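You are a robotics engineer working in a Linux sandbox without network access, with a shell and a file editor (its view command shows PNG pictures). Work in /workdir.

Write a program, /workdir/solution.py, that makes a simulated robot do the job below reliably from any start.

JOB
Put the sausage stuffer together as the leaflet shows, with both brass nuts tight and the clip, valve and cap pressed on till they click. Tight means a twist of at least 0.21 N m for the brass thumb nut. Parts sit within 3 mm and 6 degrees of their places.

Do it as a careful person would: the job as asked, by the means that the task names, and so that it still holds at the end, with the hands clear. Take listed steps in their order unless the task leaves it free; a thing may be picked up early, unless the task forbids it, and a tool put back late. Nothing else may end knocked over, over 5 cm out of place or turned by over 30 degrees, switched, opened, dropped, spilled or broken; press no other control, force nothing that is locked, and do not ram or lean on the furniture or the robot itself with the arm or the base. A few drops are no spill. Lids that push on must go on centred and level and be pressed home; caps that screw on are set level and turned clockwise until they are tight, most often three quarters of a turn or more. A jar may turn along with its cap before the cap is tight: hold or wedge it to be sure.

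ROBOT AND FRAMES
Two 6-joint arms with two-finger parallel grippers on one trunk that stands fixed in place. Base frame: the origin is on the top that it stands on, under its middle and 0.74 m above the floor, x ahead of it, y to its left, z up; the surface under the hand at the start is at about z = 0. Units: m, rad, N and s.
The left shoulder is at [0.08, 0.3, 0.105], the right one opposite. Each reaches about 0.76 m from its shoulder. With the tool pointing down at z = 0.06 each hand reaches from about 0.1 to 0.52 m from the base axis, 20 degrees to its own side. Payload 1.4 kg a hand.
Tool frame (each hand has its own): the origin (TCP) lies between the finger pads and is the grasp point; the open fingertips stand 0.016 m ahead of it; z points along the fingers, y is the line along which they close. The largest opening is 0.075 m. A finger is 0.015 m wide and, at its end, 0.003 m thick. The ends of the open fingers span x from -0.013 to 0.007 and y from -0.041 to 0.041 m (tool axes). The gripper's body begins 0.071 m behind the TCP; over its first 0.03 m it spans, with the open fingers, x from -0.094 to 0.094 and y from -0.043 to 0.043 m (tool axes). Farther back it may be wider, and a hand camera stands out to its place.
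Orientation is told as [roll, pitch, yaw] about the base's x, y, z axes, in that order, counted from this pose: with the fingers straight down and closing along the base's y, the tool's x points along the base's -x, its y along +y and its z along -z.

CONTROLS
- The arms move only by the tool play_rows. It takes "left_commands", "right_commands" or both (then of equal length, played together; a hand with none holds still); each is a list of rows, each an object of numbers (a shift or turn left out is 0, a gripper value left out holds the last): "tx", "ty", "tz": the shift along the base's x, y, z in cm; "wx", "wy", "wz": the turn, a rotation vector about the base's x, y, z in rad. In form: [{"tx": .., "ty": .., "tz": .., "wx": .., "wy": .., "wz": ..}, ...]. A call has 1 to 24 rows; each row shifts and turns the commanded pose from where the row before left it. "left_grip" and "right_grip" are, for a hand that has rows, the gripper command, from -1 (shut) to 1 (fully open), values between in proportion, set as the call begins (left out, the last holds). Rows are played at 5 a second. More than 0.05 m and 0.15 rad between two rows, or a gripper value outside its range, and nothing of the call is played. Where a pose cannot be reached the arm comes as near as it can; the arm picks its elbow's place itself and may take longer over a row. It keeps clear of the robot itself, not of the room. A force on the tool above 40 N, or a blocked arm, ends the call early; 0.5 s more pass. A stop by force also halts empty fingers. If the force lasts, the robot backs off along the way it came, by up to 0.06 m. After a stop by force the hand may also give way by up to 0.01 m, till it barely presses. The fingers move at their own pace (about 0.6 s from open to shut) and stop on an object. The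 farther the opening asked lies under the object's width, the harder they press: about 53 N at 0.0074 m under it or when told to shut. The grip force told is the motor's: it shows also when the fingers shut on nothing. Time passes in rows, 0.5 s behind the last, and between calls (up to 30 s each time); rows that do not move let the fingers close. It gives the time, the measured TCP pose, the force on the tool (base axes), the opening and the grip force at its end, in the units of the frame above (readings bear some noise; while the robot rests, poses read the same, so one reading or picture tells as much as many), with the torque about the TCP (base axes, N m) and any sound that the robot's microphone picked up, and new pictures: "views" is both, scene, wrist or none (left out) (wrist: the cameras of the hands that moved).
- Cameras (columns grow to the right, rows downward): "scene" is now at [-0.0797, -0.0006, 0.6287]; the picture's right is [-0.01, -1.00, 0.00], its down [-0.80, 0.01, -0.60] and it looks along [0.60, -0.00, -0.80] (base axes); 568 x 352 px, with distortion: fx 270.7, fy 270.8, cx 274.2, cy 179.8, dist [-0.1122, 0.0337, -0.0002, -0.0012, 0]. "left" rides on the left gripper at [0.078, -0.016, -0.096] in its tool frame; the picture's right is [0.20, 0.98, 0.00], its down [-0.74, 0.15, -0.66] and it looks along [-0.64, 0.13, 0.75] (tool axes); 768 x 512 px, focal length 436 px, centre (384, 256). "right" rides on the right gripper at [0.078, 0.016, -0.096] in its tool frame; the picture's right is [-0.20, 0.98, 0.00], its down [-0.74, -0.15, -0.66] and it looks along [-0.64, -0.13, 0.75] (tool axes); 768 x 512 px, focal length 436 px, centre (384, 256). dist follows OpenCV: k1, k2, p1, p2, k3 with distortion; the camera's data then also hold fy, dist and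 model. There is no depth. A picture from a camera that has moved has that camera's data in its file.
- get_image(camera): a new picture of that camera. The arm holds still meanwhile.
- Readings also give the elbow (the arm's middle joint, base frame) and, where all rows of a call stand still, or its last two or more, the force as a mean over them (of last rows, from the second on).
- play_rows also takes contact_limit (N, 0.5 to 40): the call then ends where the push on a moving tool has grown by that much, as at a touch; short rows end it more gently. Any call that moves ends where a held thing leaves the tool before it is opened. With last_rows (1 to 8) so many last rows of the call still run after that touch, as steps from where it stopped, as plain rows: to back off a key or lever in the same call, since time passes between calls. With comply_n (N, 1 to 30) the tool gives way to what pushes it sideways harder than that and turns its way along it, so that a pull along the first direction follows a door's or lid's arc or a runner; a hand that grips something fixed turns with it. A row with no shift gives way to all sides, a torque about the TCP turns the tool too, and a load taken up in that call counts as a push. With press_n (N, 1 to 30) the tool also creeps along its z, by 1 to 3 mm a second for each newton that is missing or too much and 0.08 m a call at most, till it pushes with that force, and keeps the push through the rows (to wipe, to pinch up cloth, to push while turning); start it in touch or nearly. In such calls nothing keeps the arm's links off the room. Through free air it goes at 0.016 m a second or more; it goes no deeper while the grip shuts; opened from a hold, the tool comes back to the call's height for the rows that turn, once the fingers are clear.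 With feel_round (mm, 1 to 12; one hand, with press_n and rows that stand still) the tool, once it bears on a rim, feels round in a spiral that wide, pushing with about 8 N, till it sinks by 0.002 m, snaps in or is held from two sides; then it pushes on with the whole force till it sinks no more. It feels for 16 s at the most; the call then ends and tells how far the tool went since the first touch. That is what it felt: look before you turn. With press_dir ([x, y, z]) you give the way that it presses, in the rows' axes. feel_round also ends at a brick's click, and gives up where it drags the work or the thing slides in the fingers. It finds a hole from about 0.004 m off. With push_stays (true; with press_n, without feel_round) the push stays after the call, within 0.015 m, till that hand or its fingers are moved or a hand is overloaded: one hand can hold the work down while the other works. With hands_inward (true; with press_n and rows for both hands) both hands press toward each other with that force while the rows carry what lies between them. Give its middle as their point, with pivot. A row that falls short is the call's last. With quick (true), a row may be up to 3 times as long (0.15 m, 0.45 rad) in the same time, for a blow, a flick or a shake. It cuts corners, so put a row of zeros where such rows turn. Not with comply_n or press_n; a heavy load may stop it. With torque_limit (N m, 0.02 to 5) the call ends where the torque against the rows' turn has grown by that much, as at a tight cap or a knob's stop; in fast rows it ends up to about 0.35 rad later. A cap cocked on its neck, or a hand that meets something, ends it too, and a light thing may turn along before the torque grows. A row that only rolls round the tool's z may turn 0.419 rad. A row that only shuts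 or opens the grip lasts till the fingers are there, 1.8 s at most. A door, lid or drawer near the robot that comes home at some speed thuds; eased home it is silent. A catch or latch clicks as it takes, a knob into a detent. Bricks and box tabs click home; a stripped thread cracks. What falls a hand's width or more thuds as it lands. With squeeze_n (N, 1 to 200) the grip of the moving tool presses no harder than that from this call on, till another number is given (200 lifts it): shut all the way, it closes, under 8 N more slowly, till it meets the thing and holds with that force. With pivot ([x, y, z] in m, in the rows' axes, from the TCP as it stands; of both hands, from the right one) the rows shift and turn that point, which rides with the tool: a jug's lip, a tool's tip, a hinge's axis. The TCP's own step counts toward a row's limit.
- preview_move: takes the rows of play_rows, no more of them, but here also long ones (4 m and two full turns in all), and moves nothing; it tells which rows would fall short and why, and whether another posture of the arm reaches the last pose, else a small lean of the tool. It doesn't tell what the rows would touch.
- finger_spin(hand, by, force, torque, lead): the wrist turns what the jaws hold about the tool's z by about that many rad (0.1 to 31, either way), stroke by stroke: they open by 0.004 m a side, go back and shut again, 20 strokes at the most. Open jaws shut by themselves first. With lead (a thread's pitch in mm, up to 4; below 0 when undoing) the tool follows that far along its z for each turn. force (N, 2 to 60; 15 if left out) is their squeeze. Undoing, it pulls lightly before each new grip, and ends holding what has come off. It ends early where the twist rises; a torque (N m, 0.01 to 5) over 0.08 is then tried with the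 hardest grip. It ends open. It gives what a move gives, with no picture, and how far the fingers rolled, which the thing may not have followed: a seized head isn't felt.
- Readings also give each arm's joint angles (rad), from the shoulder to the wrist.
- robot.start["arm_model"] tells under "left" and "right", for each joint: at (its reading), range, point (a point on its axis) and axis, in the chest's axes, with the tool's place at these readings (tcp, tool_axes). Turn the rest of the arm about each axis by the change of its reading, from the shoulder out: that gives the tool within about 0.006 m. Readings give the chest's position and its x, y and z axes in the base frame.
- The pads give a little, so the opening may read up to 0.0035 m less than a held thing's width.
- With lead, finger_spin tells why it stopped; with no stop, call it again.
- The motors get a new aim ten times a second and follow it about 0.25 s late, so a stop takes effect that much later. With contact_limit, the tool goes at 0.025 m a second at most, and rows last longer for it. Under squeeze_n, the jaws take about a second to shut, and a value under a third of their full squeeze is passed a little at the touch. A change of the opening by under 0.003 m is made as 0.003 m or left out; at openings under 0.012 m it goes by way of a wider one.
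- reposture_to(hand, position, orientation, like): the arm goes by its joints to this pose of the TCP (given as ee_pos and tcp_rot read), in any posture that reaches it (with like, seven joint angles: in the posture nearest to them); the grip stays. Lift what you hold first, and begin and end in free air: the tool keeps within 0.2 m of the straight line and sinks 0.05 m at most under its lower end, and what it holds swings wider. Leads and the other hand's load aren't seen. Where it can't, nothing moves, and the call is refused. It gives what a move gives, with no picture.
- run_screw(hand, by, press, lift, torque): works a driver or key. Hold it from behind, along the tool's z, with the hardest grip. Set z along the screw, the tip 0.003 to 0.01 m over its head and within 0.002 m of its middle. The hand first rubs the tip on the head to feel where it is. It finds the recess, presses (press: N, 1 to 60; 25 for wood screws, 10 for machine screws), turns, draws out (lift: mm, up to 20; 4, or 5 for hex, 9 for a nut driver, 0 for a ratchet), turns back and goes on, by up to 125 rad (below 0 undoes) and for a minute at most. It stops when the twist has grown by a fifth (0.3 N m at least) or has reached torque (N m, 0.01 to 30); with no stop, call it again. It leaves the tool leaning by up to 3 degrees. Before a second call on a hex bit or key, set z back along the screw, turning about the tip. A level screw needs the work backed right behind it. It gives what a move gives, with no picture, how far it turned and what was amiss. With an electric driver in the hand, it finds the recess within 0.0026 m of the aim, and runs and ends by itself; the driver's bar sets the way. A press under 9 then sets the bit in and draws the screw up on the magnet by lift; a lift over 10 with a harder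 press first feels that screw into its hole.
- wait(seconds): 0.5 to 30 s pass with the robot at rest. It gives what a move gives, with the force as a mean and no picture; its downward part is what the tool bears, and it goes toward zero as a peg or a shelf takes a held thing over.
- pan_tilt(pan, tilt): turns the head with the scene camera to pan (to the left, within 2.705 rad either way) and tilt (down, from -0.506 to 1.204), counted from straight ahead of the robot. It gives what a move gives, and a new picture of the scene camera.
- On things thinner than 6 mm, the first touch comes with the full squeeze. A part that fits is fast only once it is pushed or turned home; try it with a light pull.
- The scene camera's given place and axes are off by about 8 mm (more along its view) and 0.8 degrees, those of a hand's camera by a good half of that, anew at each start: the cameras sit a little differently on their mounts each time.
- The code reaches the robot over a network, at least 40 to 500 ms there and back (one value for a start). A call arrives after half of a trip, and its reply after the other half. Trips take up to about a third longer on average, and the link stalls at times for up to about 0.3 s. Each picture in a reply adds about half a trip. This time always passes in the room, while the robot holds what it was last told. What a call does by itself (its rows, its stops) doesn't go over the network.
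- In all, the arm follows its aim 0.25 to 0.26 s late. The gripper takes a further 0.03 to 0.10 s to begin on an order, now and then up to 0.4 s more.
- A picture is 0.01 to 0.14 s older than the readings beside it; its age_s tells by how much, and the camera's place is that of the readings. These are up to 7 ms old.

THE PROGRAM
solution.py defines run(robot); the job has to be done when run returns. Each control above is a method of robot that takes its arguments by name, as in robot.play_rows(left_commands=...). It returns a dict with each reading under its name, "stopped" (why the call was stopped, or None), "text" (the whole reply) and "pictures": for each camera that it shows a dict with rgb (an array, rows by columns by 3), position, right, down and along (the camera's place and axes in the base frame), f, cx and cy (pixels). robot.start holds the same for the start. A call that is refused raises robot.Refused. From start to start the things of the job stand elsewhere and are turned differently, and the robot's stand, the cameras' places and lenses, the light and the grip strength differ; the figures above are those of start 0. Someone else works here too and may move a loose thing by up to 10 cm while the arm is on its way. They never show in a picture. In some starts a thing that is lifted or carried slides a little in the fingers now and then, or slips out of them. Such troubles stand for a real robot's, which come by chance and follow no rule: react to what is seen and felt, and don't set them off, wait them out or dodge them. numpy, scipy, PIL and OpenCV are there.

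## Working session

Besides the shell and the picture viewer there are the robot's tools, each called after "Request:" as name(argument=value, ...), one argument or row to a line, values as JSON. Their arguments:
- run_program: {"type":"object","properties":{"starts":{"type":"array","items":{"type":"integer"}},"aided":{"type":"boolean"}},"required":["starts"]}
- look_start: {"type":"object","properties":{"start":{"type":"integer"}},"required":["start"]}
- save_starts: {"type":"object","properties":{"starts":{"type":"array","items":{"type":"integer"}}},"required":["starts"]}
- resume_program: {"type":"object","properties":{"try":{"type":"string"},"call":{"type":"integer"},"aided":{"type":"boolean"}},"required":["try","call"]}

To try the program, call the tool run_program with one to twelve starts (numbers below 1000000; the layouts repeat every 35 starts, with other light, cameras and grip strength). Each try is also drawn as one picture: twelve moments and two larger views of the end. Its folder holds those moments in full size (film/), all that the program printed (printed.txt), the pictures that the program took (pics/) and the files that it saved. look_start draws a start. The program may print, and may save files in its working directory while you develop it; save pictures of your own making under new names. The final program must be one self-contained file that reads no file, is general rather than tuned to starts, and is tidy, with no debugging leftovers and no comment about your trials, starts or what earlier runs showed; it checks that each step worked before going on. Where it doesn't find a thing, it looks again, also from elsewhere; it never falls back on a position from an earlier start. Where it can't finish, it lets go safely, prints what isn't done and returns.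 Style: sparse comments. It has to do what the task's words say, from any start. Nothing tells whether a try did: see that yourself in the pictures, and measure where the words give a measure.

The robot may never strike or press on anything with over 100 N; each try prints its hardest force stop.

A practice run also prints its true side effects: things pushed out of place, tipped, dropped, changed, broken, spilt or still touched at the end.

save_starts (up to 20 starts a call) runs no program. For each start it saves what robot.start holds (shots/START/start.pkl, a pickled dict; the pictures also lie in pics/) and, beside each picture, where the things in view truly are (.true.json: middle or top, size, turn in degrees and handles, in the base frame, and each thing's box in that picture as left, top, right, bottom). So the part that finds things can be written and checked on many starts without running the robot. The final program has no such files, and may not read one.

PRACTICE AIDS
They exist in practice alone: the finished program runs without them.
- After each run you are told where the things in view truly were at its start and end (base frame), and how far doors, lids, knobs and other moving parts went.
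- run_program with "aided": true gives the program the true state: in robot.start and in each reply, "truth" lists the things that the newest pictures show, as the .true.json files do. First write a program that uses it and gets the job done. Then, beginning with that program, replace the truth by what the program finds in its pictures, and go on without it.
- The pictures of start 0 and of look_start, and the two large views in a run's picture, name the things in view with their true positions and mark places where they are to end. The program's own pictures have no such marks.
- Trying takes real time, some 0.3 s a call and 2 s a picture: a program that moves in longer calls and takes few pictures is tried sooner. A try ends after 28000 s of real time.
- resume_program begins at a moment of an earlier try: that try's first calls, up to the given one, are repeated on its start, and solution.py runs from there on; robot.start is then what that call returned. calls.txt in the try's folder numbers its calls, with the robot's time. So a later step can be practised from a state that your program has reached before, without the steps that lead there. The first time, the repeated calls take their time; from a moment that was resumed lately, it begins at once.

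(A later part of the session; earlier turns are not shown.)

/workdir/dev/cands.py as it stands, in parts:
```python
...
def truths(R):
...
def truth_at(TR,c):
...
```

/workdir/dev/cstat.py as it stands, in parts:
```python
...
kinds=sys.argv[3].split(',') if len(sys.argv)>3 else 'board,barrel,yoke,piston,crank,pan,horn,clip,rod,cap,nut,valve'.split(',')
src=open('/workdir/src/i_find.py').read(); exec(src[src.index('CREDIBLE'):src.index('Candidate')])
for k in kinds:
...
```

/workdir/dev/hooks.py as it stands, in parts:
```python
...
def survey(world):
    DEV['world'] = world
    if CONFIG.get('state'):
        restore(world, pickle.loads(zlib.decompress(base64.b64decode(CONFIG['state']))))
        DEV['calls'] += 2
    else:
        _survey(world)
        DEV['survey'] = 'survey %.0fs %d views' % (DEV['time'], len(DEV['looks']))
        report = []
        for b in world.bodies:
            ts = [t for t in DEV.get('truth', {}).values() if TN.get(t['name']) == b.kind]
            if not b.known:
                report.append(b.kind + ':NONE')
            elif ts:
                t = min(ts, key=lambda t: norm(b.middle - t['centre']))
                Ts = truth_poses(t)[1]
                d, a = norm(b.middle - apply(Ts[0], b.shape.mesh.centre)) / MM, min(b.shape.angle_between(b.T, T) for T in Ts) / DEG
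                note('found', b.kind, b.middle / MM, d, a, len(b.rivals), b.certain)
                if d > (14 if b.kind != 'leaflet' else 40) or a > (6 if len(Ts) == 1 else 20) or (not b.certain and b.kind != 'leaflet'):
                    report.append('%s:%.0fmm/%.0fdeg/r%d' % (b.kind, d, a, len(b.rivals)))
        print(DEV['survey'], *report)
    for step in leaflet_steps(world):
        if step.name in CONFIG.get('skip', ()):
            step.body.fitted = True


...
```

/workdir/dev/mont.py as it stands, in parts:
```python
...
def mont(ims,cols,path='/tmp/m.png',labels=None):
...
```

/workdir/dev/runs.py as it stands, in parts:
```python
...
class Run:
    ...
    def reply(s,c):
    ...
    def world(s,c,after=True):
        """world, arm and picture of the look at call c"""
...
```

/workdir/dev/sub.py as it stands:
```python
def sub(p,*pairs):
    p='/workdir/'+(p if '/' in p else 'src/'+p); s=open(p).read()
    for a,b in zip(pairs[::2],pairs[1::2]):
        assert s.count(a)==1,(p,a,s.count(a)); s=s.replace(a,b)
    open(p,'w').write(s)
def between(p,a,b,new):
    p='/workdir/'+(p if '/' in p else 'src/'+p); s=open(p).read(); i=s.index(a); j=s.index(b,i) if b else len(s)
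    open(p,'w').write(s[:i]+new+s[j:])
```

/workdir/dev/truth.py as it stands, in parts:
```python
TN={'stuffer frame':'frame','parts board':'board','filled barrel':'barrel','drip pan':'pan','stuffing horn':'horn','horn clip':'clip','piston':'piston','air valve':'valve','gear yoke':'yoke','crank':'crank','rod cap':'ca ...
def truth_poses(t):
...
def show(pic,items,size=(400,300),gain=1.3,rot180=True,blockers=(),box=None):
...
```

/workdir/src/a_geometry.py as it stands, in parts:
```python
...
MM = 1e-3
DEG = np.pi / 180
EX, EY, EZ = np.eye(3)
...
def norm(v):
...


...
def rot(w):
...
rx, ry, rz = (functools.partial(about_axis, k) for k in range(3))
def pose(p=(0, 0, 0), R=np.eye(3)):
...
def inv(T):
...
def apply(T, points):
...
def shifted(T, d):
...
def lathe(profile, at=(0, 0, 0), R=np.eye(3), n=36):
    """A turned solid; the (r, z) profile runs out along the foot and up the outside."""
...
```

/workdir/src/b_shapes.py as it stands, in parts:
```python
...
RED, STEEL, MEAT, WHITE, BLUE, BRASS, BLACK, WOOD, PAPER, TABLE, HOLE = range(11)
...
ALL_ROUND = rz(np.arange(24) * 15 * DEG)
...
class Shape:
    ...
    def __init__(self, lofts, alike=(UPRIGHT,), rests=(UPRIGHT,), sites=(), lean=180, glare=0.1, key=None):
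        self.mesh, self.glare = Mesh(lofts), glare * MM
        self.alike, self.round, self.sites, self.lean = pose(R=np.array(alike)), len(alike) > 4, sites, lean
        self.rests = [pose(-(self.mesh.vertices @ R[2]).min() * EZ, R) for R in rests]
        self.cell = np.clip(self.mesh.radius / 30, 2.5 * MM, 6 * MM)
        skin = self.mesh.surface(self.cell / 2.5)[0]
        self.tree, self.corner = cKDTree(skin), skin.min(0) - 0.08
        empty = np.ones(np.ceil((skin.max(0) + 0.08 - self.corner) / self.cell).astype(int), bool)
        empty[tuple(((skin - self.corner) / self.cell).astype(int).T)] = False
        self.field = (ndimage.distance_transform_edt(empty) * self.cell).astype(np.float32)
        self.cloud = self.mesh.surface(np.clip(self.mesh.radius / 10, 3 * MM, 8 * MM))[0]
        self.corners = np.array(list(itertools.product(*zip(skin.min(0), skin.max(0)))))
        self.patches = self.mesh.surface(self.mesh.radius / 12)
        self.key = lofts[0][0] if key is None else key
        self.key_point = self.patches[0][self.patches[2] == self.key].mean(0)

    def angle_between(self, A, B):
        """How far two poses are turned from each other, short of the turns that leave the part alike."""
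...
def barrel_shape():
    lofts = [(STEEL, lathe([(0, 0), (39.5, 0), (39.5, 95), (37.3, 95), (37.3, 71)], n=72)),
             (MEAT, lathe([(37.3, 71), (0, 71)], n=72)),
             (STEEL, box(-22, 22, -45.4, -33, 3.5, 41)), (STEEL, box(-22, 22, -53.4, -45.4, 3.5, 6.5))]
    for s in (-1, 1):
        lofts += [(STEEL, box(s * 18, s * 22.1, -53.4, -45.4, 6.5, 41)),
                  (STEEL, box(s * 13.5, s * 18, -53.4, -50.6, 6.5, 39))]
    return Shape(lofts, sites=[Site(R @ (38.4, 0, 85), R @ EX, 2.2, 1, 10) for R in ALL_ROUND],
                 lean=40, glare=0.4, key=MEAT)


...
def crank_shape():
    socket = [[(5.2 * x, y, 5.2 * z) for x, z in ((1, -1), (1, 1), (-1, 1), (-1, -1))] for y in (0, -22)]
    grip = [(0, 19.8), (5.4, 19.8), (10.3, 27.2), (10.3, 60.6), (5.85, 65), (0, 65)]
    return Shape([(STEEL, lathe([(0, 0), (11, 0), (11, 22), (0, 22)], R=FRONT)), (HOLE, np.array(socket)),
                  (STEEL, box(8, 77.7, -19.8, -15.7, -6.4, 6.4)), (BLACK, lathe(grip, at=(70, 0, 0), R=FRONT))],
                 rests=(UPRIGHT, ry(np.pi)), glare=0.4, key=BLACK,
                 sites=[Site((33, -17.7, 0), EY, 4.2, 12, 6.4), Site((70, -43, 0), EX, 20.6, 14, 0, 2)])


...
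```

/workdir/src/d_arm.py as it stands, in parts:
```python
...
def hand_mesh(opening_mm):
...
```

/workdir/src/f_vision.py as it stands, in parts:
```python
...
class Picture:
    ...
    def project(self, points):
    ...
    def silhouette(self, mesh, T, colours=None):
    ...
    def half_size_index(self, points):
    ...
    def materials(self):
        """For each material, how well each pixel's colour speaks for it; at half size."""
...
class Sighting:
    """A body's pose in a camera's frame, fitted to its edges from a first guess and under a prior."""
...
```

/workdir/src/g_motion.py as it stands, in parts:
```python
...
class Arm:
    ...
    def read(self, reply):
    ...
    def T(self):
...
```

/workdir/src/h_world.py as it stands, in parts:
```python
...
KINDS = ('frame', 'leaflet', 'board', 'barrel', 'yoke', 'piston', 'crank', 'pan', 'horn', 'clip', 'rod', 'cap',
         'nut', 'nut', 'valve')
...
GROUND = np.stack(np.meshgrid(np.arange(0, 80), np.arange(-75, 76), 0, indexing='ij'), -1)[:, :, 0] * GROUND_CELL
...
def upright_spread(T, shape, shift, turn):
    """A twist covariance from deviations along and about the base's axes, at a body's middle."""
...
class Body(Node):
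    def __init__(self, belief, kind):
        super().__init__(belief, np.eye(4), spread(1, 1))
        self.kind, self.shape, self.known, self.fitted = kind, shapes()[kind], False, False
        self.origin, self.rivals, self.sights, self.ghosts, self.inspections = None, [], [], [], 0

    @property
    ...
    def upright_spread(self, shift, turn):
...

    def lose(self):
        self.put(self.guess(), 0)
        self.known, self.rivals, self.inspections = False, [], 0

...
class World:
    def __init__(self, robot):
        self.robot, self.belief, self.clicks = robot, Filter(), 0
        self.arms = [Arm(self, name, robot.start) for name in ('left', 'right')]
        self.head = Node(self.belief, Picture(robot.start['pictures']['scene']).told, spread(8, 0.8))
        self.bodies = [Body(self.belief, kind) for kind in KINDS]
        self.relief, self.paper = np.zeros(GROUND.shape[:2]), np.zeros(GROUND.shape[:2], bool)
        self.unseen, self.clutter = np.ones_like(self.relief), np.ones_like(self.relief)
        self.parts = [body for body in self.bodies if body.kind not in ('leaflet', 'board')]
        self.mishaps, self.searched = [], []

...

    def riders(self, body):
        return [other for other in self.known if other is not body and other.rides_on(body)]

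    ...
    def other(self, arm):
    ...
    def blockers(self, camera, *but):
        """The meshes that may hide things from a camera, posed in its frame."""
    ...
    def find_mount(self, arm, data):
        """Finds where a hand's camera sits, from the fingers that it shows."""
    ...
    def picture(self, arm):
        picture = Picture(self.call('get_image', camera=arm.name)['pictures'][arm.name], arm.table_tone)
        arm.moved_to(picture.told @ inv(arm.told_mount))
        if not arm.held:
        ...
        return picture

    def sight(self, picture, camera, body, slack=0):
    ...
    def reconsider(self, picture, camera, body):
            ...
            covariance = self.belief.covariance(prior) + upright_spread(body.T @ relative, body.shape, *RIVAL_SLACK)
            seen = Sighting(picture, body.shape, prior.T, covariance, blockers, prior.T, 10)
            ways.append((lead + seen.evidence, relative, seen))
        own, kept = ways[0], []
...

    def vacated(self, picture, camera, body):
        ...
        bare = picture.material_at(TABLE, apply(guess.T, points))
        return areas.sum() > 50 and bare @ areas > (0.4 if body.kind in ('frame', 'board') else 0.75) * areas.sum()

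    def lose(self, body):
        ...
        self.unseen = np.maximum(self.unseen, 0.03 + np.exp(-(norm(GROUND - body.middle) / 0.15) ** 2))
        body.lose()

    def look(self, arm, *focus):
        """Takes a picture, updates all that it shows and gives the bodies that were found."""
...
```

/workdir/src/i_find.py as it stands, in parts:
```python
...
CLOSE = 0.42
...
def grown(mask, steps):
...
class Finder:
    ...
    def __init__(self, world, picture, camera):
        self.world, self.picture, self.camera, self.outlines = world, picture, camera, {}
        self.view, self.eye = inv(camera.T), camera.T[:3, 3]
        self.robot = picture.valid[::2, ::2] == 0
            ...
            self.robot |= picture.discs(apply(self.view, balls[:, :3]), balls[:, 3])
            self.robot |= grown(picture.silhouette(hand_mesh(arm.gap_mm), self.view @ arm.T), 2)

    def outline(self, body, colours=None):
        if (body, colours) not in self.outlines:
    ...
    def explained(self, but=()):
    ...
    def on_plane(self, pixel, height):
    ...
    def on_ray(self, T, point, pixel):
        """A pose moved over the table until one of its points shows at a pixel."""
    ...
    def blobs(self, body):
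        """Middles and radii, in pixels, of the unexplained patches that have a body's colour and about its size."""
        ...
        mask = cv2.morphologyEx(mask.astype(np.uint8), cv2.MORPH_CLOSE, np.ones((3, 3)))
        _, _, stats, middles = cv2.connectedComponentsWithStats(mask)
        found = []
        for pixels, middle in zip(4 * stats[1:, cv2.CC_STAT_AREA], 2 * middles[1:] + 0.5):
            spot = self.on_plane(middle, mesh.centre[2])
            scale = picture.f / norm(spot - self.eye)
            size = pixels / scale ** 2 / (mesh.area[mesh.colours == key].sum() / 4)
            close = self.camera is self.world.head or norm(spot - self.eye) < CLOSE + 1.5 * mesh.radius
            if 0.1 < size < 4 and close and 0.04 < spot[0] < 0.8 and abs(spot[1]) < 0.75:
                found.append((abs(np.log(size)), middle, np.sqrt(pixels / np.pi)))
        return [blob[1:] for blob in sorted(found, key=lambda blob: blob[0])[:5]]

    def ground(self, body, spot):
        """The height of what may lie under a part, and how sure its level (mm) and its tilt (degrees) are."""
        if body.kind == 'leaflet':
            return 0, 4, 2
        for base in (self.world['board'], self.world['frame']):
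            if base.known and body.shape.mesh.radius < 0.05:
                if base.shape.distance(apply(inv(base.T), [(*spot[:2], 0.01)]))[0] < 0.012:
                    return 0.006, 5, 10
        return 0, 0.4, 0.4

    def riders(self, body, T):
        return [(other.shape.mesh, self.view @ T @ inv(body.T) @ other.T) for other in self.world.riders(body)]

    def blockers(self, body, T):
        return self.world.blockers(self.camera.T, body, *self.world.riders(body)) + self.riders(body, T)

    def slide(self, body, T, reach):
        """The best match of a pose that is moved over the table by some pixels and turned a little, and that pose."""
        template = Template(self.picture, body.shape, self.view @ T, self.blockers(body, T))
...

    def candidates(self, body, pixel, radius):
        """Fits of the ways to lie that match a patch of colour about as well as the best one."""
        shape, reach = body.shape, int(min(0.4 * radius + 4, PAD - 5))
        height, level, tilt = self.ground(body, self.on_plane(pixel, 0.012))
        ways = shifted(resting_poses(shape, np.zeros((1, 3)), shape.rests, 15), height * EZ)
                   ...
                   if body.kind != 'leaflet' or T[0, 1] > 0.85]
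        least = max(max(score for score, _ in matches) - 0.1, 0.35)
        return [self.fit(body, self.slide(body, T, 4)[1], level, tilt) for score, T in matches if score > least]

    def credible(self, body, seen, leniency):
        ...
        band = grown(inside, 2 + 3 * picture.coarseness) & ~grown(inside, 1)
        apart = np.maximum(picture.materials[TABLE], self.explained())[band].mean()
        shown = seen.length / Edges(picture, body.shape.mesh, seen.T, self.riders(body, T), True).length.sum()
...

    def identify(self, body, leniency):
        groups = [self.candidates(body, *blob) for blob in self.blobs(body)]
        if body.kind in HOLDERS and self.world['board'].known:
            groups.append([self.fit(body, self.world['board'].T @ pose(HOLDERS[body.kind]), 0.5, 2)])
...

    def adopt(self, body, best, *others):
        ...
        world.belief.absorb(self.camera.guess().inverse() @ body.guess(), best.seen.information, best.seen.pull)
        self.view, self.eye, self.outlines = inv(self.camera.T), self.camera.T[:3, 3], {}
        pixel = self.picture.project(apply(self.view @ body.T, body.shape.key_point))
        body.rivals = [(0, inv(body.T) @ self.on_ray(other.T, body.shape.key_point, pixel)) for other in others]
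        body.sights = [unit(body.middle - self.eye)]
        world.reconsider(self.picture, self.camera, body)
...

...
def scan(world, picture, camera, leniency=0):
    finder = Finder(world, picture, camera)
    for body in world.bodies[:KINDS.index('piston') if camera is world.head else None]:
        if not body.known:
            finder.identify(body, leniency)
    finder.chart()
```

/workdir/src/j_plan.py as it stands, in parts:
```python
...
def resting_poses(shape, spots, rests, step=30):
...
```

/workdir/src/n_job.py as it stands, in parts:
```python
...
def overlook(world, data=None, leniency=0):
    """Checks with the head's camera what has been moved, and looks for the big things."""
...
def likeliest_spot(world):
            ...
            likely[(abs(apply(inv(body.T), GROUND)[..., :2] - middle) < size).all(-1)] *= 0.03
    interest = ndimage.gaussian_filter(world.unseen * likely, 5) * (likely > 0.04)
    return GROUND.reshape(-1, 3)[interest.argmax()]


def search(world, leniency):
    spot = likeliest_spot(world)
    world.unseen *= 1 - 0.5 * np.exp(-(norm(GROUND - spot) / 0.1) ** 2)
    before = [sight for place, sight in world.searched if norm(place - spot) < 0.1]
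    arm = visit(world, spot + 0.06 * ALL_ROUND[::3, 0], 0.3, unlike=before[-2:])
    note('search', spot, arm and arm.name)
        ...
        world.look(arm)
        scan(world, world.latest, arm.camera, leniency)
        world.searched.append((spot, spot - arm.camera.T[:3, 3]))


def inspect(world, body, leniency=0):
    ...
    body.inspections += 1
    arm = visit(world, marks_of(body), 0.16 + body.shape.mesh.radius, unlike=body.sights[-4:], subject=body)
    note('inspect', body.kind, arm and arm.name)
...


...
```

View /tmp/m.png

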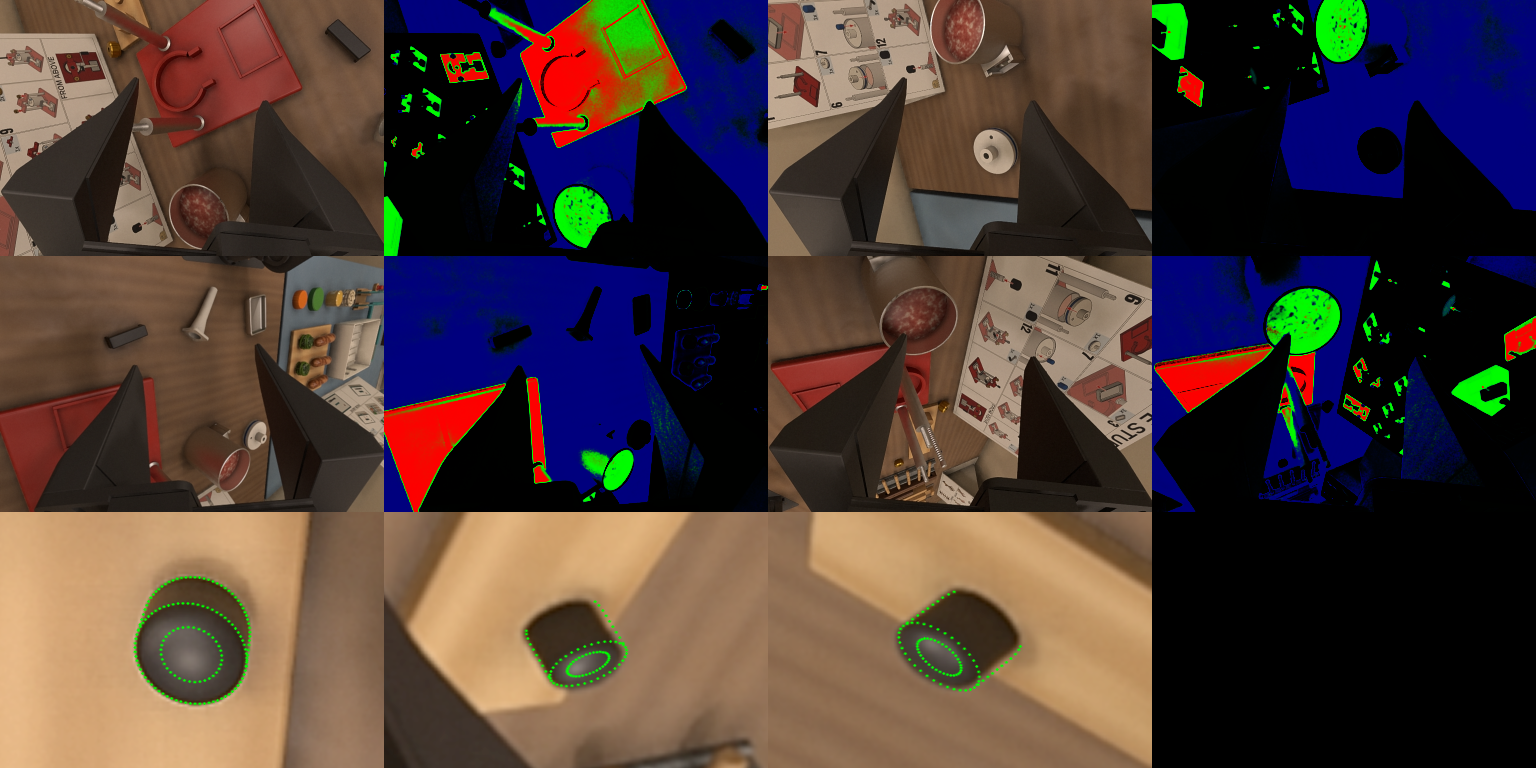

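```bash
cd /workdir; python3 - <<'E'
import sys; sys.path.insert(0,'dev')
from sub import *
sub('b_shapes.py',"""    lofts = [(STEEL, lathe([(0, 0), (39.5, 0), (39.5, 95), (37.3, 95), (37.3, 71)], n=72)),
             (MEAT, lathe([(37.3, 71), (0, 71)], n=72)),
""","""    lofts = [(MEAT, lathe([(37.3, 95), (37.3, 71), (0, 71)], n=72)),
             (STEEL, lathe([(0, 0), (39.5, 0), (39.5, 95), (37.3, 95)], n=72)),
""","""                 lean=40, glare=0.4, key=MEAT)""","""                 lean=40, glare=0.4, key=(MEAT, (0, 0, 95)))""",
"glare=0.4, key=BLACK,","glare=0.4, key=(BLACK, (70, -43, 0)),",
"""        self.key = lofts[0][0] if key is None else key
        self.key_point = self.patches[0][self.patches[2] == self.key].mean(0)
""","""        self.key, point = key or (lofts[0][0], self.patches[0][self.patches[2] == lofts[0][0]].mean(0) / MM)
        self.key_point = np.multiply(point, MM)
""")
between('i_find.py',"        _, _, stats, middles = ","    def riders(",'''        _, _, stats, middles = cv2.connectedComponentsWithStats(mask)
        found, level = [], apply(body.shape.rests[0], body.shape.key_point)[2]
        for pixels, middle in zip(4 * stats[1:, cv2.CC_STAT_AREA], 2 * middles[1:] + 0.5):
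            spot = self.on_plane(middle, level)
            distance = norm(spot - self.eye)
            misfit = abs(np.log(pixels * (distance / picture.f) ** 2 / (mesh.area[mesh.colours == key].sum() / 4)))
            if misfit > 2 or not 0.04 < spot[0] < 0.8 or abs(spot[1]) > 0.75:
                continue
            ring = apply(self.view, spot + (mesh.radius + 0.012) * ALL_ROUND[:, 0])
            apart = self.innocent[picture.half_size_index(ring)].mean()
            if apart > 0.6 and misfit < 1.2:
                body.glimpses.append((spot * (1, 1, 0), apart ** 2 * np.exp(-misfit ** 2)))
            if apart > 0.4 and distance < CLOSE + 1.5 * mesh.radius + (self.camera is self.world.head):
                found.append((misfit - 2 * apart, middle, np.sqrt(pixels / np.pi)))
        return [blob[1:] for blob in sorted(found, key=lambda blob: blob[0])[:4]]

    def ways_to_lie(self, body, spot):
        """A body's possible poses near a spot, and how sure their level (mm) and their tilt (degrees) are."""
        flat = resting_poses(body.shape, np.zeros((1, 3)), body.shape.rests, 15)
        if body.kind == 'leaflet':
            return flat[flat[:, 0, 1] > 0.85], 4, 2
        for base in (self.world['board'], self.world['frame']):
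            if base.known and body.shape.mesh.radius < 0.05:
                if base.shape.distance(apply(inv(base.T), [(*spot[:2], 0.01)]))[0] < body.shape.mesh.radius + 0.006:
                    leaning = [pose(0.004 * EZ, rot(25 * DEG * R[0])) @ flat[0] for R in ALL_ROUND[::3]]
                    return np.r_[flat, shifted(flat, 0.011 * EZ), leaning], 3.5, 8
        return flat, 0.4, 0.4

''')
between('i_find.py',"        height, level, tilt = self.ground(","        least = max(max(score",'''        ways, level, tilt = self.ways_to_lie(body, self.on_plane(pixel, 0.015))
        matches = [self.slide(body, self.on_ray(T, shape.key_point, pixel), reach) for T in ways]
''')
sub('i_find.py',"""        self.world, self.picture, self.camera, self.outlines = world, picture, camera, {}
""","""        self.world, self.picture, self.camera, self.outlines = world, picture, camera, {}
""","""            self.robot |= grown(picture.silhouette(hand_mesh(arm.gap_mm), self.view @ arm.T), 2)
""","""            self.robot |= grown(picture.silhouette(hand_mesh(arm.gap_mm), self.view @ arm.T), 2)
        self.innocent = np.maximum(picture.materials[TABLE], self.explained())
""","apart = np.maximum(picture.materials[TABLE], self.explained())[band].mean()","apart = self.innocent[band].mean()",
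"""        self.view, self.eye, self.outlines = inv(self.camera.T), self.camera.T[:3, 3], {}
        pixel = self.picture.project(apply(self.view @ body.T, body.shape.key_point))
""","""        self.view, self.eye, self.outlines = inv(self.camera.T), self.camera.T[:3, 3], {}
        self.innocent = np.maximum(self.innocent, self.outline(body))
        pixel = self.picture.project(apply(self.view @ body.T, body.shape.key_point))
""","""    for body in world.bodies[:KINDS.index('piston') if camera is world.head else None]:
        if not body.known:
            finder.identify(body, leniency)
""","""    for body in world.bodies:
        if not body.known:
            finder.identify(body, leniency)
""","""        groups = [self.candidates(body, *blob) for blob in self.blobs(body)]
""","""        blobs = self.blobs(body)
        if self.camera is self.world.head and KINDS.index(body.kind) >= KINDS.index('piston'):
            return
        groups = [self.candidates(body, *blob) for blob in blobs]
""")
sub('h_world.py',"""        self.origin, self.rivals, self.sights, self.ghosts, self.inspections = None, [], [], [], 0
""","""        self.origin, self.inspections = None, 0
        self.rivals, self.sights, self.ghosts, self.glimpses = [], [], [], []
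""","self.known, self.rivals, self.inspections = False, [], 0","self.known, self.rivals, self.glimpses, self.inspections = False, [], [], 0",
"""            seen = Sighting(picture, body.shape, prior.T, covariance, blockers, prior.T, 10)
""","""            seen = (len(body.rivals) < 5 and sight(picture, body.shape, prior.T, covariance, blockers)
                    or Sighting(picture, body.shape, prior.T, covariance, blockers, prior.T, 10))
""","""        return areas.sum() > 50 and bare @ areas > (0.4 if body.kind in ('frame', 'board') else 0.75) * areas.sum()
""","""        return (areas.sum() > 50 and len(points) > 0.12 * len(body.shape.patches[0])
                and bare @ areas > (0.45 if body.kind in ('frame', 'board') else 0.75) * areas.sum())
""","""        body.lose()

    def look""","""        self.searched = [item for item in self.searched if norm(item[0] - body.middle) > 0.15]
        body.lose()

    def look""")
sub('n_job.py',"""    interest = ndimage.gaussian_filter(world.unseen * likely, 5) * (likely > 0.04)
    return GROUND.reshape(-1, 3)[interest.argmax()]
""","""    interest = ndimage.gaussian_filter(world.unseen * likely, 5) * (likely > 0.04)
    for body in world.bodies:
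        bumps = [weight * np.exp(-(norm(GROUND - spot) / 0.06) ** 2) for spot, weight in body.glimpses
                 if not body.known and not any(other.covers(spot) for other in world.known)]
        interest += np.max([0 * likely, *bumps], 0) * np.sqrt(likely)
    for spot, _ in world.searched:
        interest *= 1 - 0.7 * np.exp(-(norm(GROUND - spot) / 0.09) ** 2)
    return GROUND.reshape(-1, 3)[interest.argmax()]
""","""    world.unseen *= 1 - 0.5 * np.exp(-(norm(GROUND - spot) / 0.1) ** 2)
""","","""        scan(world, world.latest, arm.camera, leniency)
        world.searched.append((spot, spot - arm.camera.T[:3, 3]))
""","""        scan(world, world.latest, arm.camera, leniency)
    world.searched.append((spot, spot - arm.camera.T[:3, 3] if arm else -EZ))
""","0.16 + body.shape.mesh.radius, unlike","max(0.16 + body.shape.mesh.radius, world.floor + 0.1),\n                unlike")
sub('h_world.py',"""    def lose(self):
""","""    def covers(self, spot):
        reach = self.shape.cloud[:, :2] if self.kind == 'board' else apply(self.T, self.shape.cloud)[:, :2]
        return self.kind != 'board' and norm(reach - spot[:2]).min() < 0.015

    def lose(self):
""")
sub('h_world.py',"""        reach = self.shape.cloud[:, :2] if self.kind == 'board' else apply(self.T, self.shape.cloud)[:, :2]
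        return self.kind != 'board' and norm(reach - spot[:2]).min() < 0.015
""","""        return self.kind != 'board' and norm((apply(self.T, self.shape.cloud) - spot)[:, :2]).min() < 0.015
""")
E
cat > dev/replay.py <<'E'
"""replay.py RUN.start ... : runs look+scan over a run's survey pictures with the present code"""
exec(open('/workdir/dev/cands.py').read().split('rows=[]')[0])
for n in sys.argv[1:]:
    R=Run(n); TR=truths(R); w=World(R); t0=time.time(); ev=[]; C=[0]
    def note(*a):
        if a[0]=='FOUND': ev.append('%d+%s'%(C[0],a[1]))
        if a[0]=='LOST': ev.append('%d-%s'%(C[0],a[1].upper()))
        if a[0]=='rivals' and a[2]: ev.append('%d~%s'%(C[0],a[1]))
        if a[0]=='candidate' and a[1].kind in os.environ.get('SHOW',''): print(C[0],a[1].kind,'sup %.2f col %.2f len %d sur %.0f sh %.2f ap %.2f'%(a[2].support,a[2].colour,a[2].length,a[2].surprise,a[3],a[4]),apply(a[5].camera.T@a[2].T,a[1].shape.mesh.centre)/MM)
    for arm in w.arms: w.find_mount(arm,R.start['pictures'][arm.name])
    overlook(w,R.start['pictures']['scene'])
    for c,name,kw,r in R.log[1:]:
        C[0]=c
        if 'time_s' in r:
            for a in w.arms: a.read(r)
        if name!='get_image': continue
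        rep=R.reply(c); w.call=lambda *a,**k:rep
        if kw['camera']=='scene': overlook(w)
        else:
            arm=w.arms[kw['camera']=='right']; w.look(arm); scan(w,w.latest,arm.camera)
    ts=truth_at(TR,c); rep=[]
    for b in w.bodies:
        cand=[t for t in ts if TN[t['name']]==b.kind]
        if not b.known: rep.append(b.kind+':NONE')
        elif cand and b.kind!='leaflet':
            t=min(cand,key=lambda t:norm(b.middle-t['centre'])); Ts=truth_poses(t)[1]
            d,a=norm(b.middle-t['centre'])/MM,min(b.shape.angle_between(b.T,T) for T in Ts)/DEG
            if d>14 or a>(6 if len(Ts)==1 else 20) or not b.certain: rep.append('%s:%.0fmm/%.0fdeg/r%d'%(b.kind,d,a,len(b.rivals)))
    print(n,'%.0fs'%(time.time()-t0),' '.join(ev),'=>',*rep,flush=True)
E
(python3 dev/replay.py 28.20 28.33 > /tmp/h1.txt 2>&1 & python3 dev/replay.py 28.1 28.26 > /tmp/h2.txt 2>&1; wait); cat /tmp/h1.txt /tmp/h2.txt
```

```text
28.20 110s 0+frame 0+leaflet 0~board 0+board 0+yoke 8~board 15~clip 15+clip 16~clip 19+nut 19+nut 22+crank 22+cap 28+barrel 28+piston 80+horn 91+pan 129+valve => board:5mm/179deg/r0 rod:NONE nut:4mm/31deg/r0 valve:4mm/7deg/r0
28.33 86s 0+frame 0+leaflet 0+board 0+barrel 0+yoke 15+rod 15+cap 19+crank 19+nut 19+valve 28~piston 28+piston 28+clip 38~piston 38+horn 43+nut 52+pan 63~piston =>
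28.1 131s 0+frame 0+leaflet 0+board 0+yoke 8+horn 14+rod 18+nut 18+nut 27+pan 42+barrel 42+piston 48+valve 54+clip 100+cap 112+crank => nut:8mm/16deg/r0
28.26 142s 0+frame 0+leaflet 0+board 0+yoke 6+barrel 9+horn 9+valve 16-BOARD 16+nut 20+board 20+rod 33+piston 55+cap 55+nut 75+crank 95+clip 98-BARREL 108+pan 116+barrel => crank:10mm/0deg/r0
```

```bash
cd /workdir; cat > /tmp/t.py <<'E'
src=open('/workdir/dev/replay.py').read()
src=src.replace("w.look(arm); scan(w,w.latest,arm.camera)","""w.look(arm); scan(w,w.latest,arm.camera)
            b=w['board']; V=inv(arm.camera.T)
            if c in (8,15,19):
                for T in (b.T,b.T@pose(R=rz(np.pi))):
                    s=sight(w.latest,b.shape,V@T,upright_spread(T,b.shape,(3,3,.5),(.5,.5,3)),w.blockers(arm.camera.T,b)); print(c,s.support,s.colour,s.length,s.evidence)
                    IM.append(show(w.latest,[(b.shape.mesh,s.T)],(600,400),1.3,False,w.blockers(arm.camera.T,b)))
            if c>19: break""").replace("if a[0]=='FOUND'","if a[0]=='rivals' and a[1]=='board': print(C,a)\n        if a[0]=='FOUND'")
IM=[]; exec(src); mont(IM,3)
E
python3 /tmp/t.py 28.20
```

```text
[0] ('rivals', 'board', 'switched', [-27], 1)
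[8] ('rivals', 'board', 'switched', [-82], 0)
8 0.7891608275661692 0.8076242900383682 148.06894821091478 96.3192554217871
8 0.591554969492024 0.775304639817718 242.51457700295597 108.28843713358937
15 0.6428976365571738 0.8000650851496602 288.66536157974343 145.14197736201234
15 0.4935037906824208 0.7361042734677499 600.8304136574309 202.97985802343348
19 0.3201636436384239 0.8259003475670224 718.7518225952629 131.70485128953325
19 0.5758050847141427 0.6980439861596195 999.0237890540493 411.51205845255316
28.20 64s 0+frame 0+leaflet 0~board 0+board 0+yoke 8~board 15~clip 15+clip 16~clip 19+nut 19+nut 22+crank 22+cap => board:8mm/179deg/r0 barrel:NONE piston:NONE crank:6mm/0deg/r0 pan:NONE horn:NONE clip:4mm/0deg/r1 rod:NONE cap:4mm/0deg/r0 nut:5mm/0deg/r0 nut:3mm/30deg/r0 valve:NONE
```

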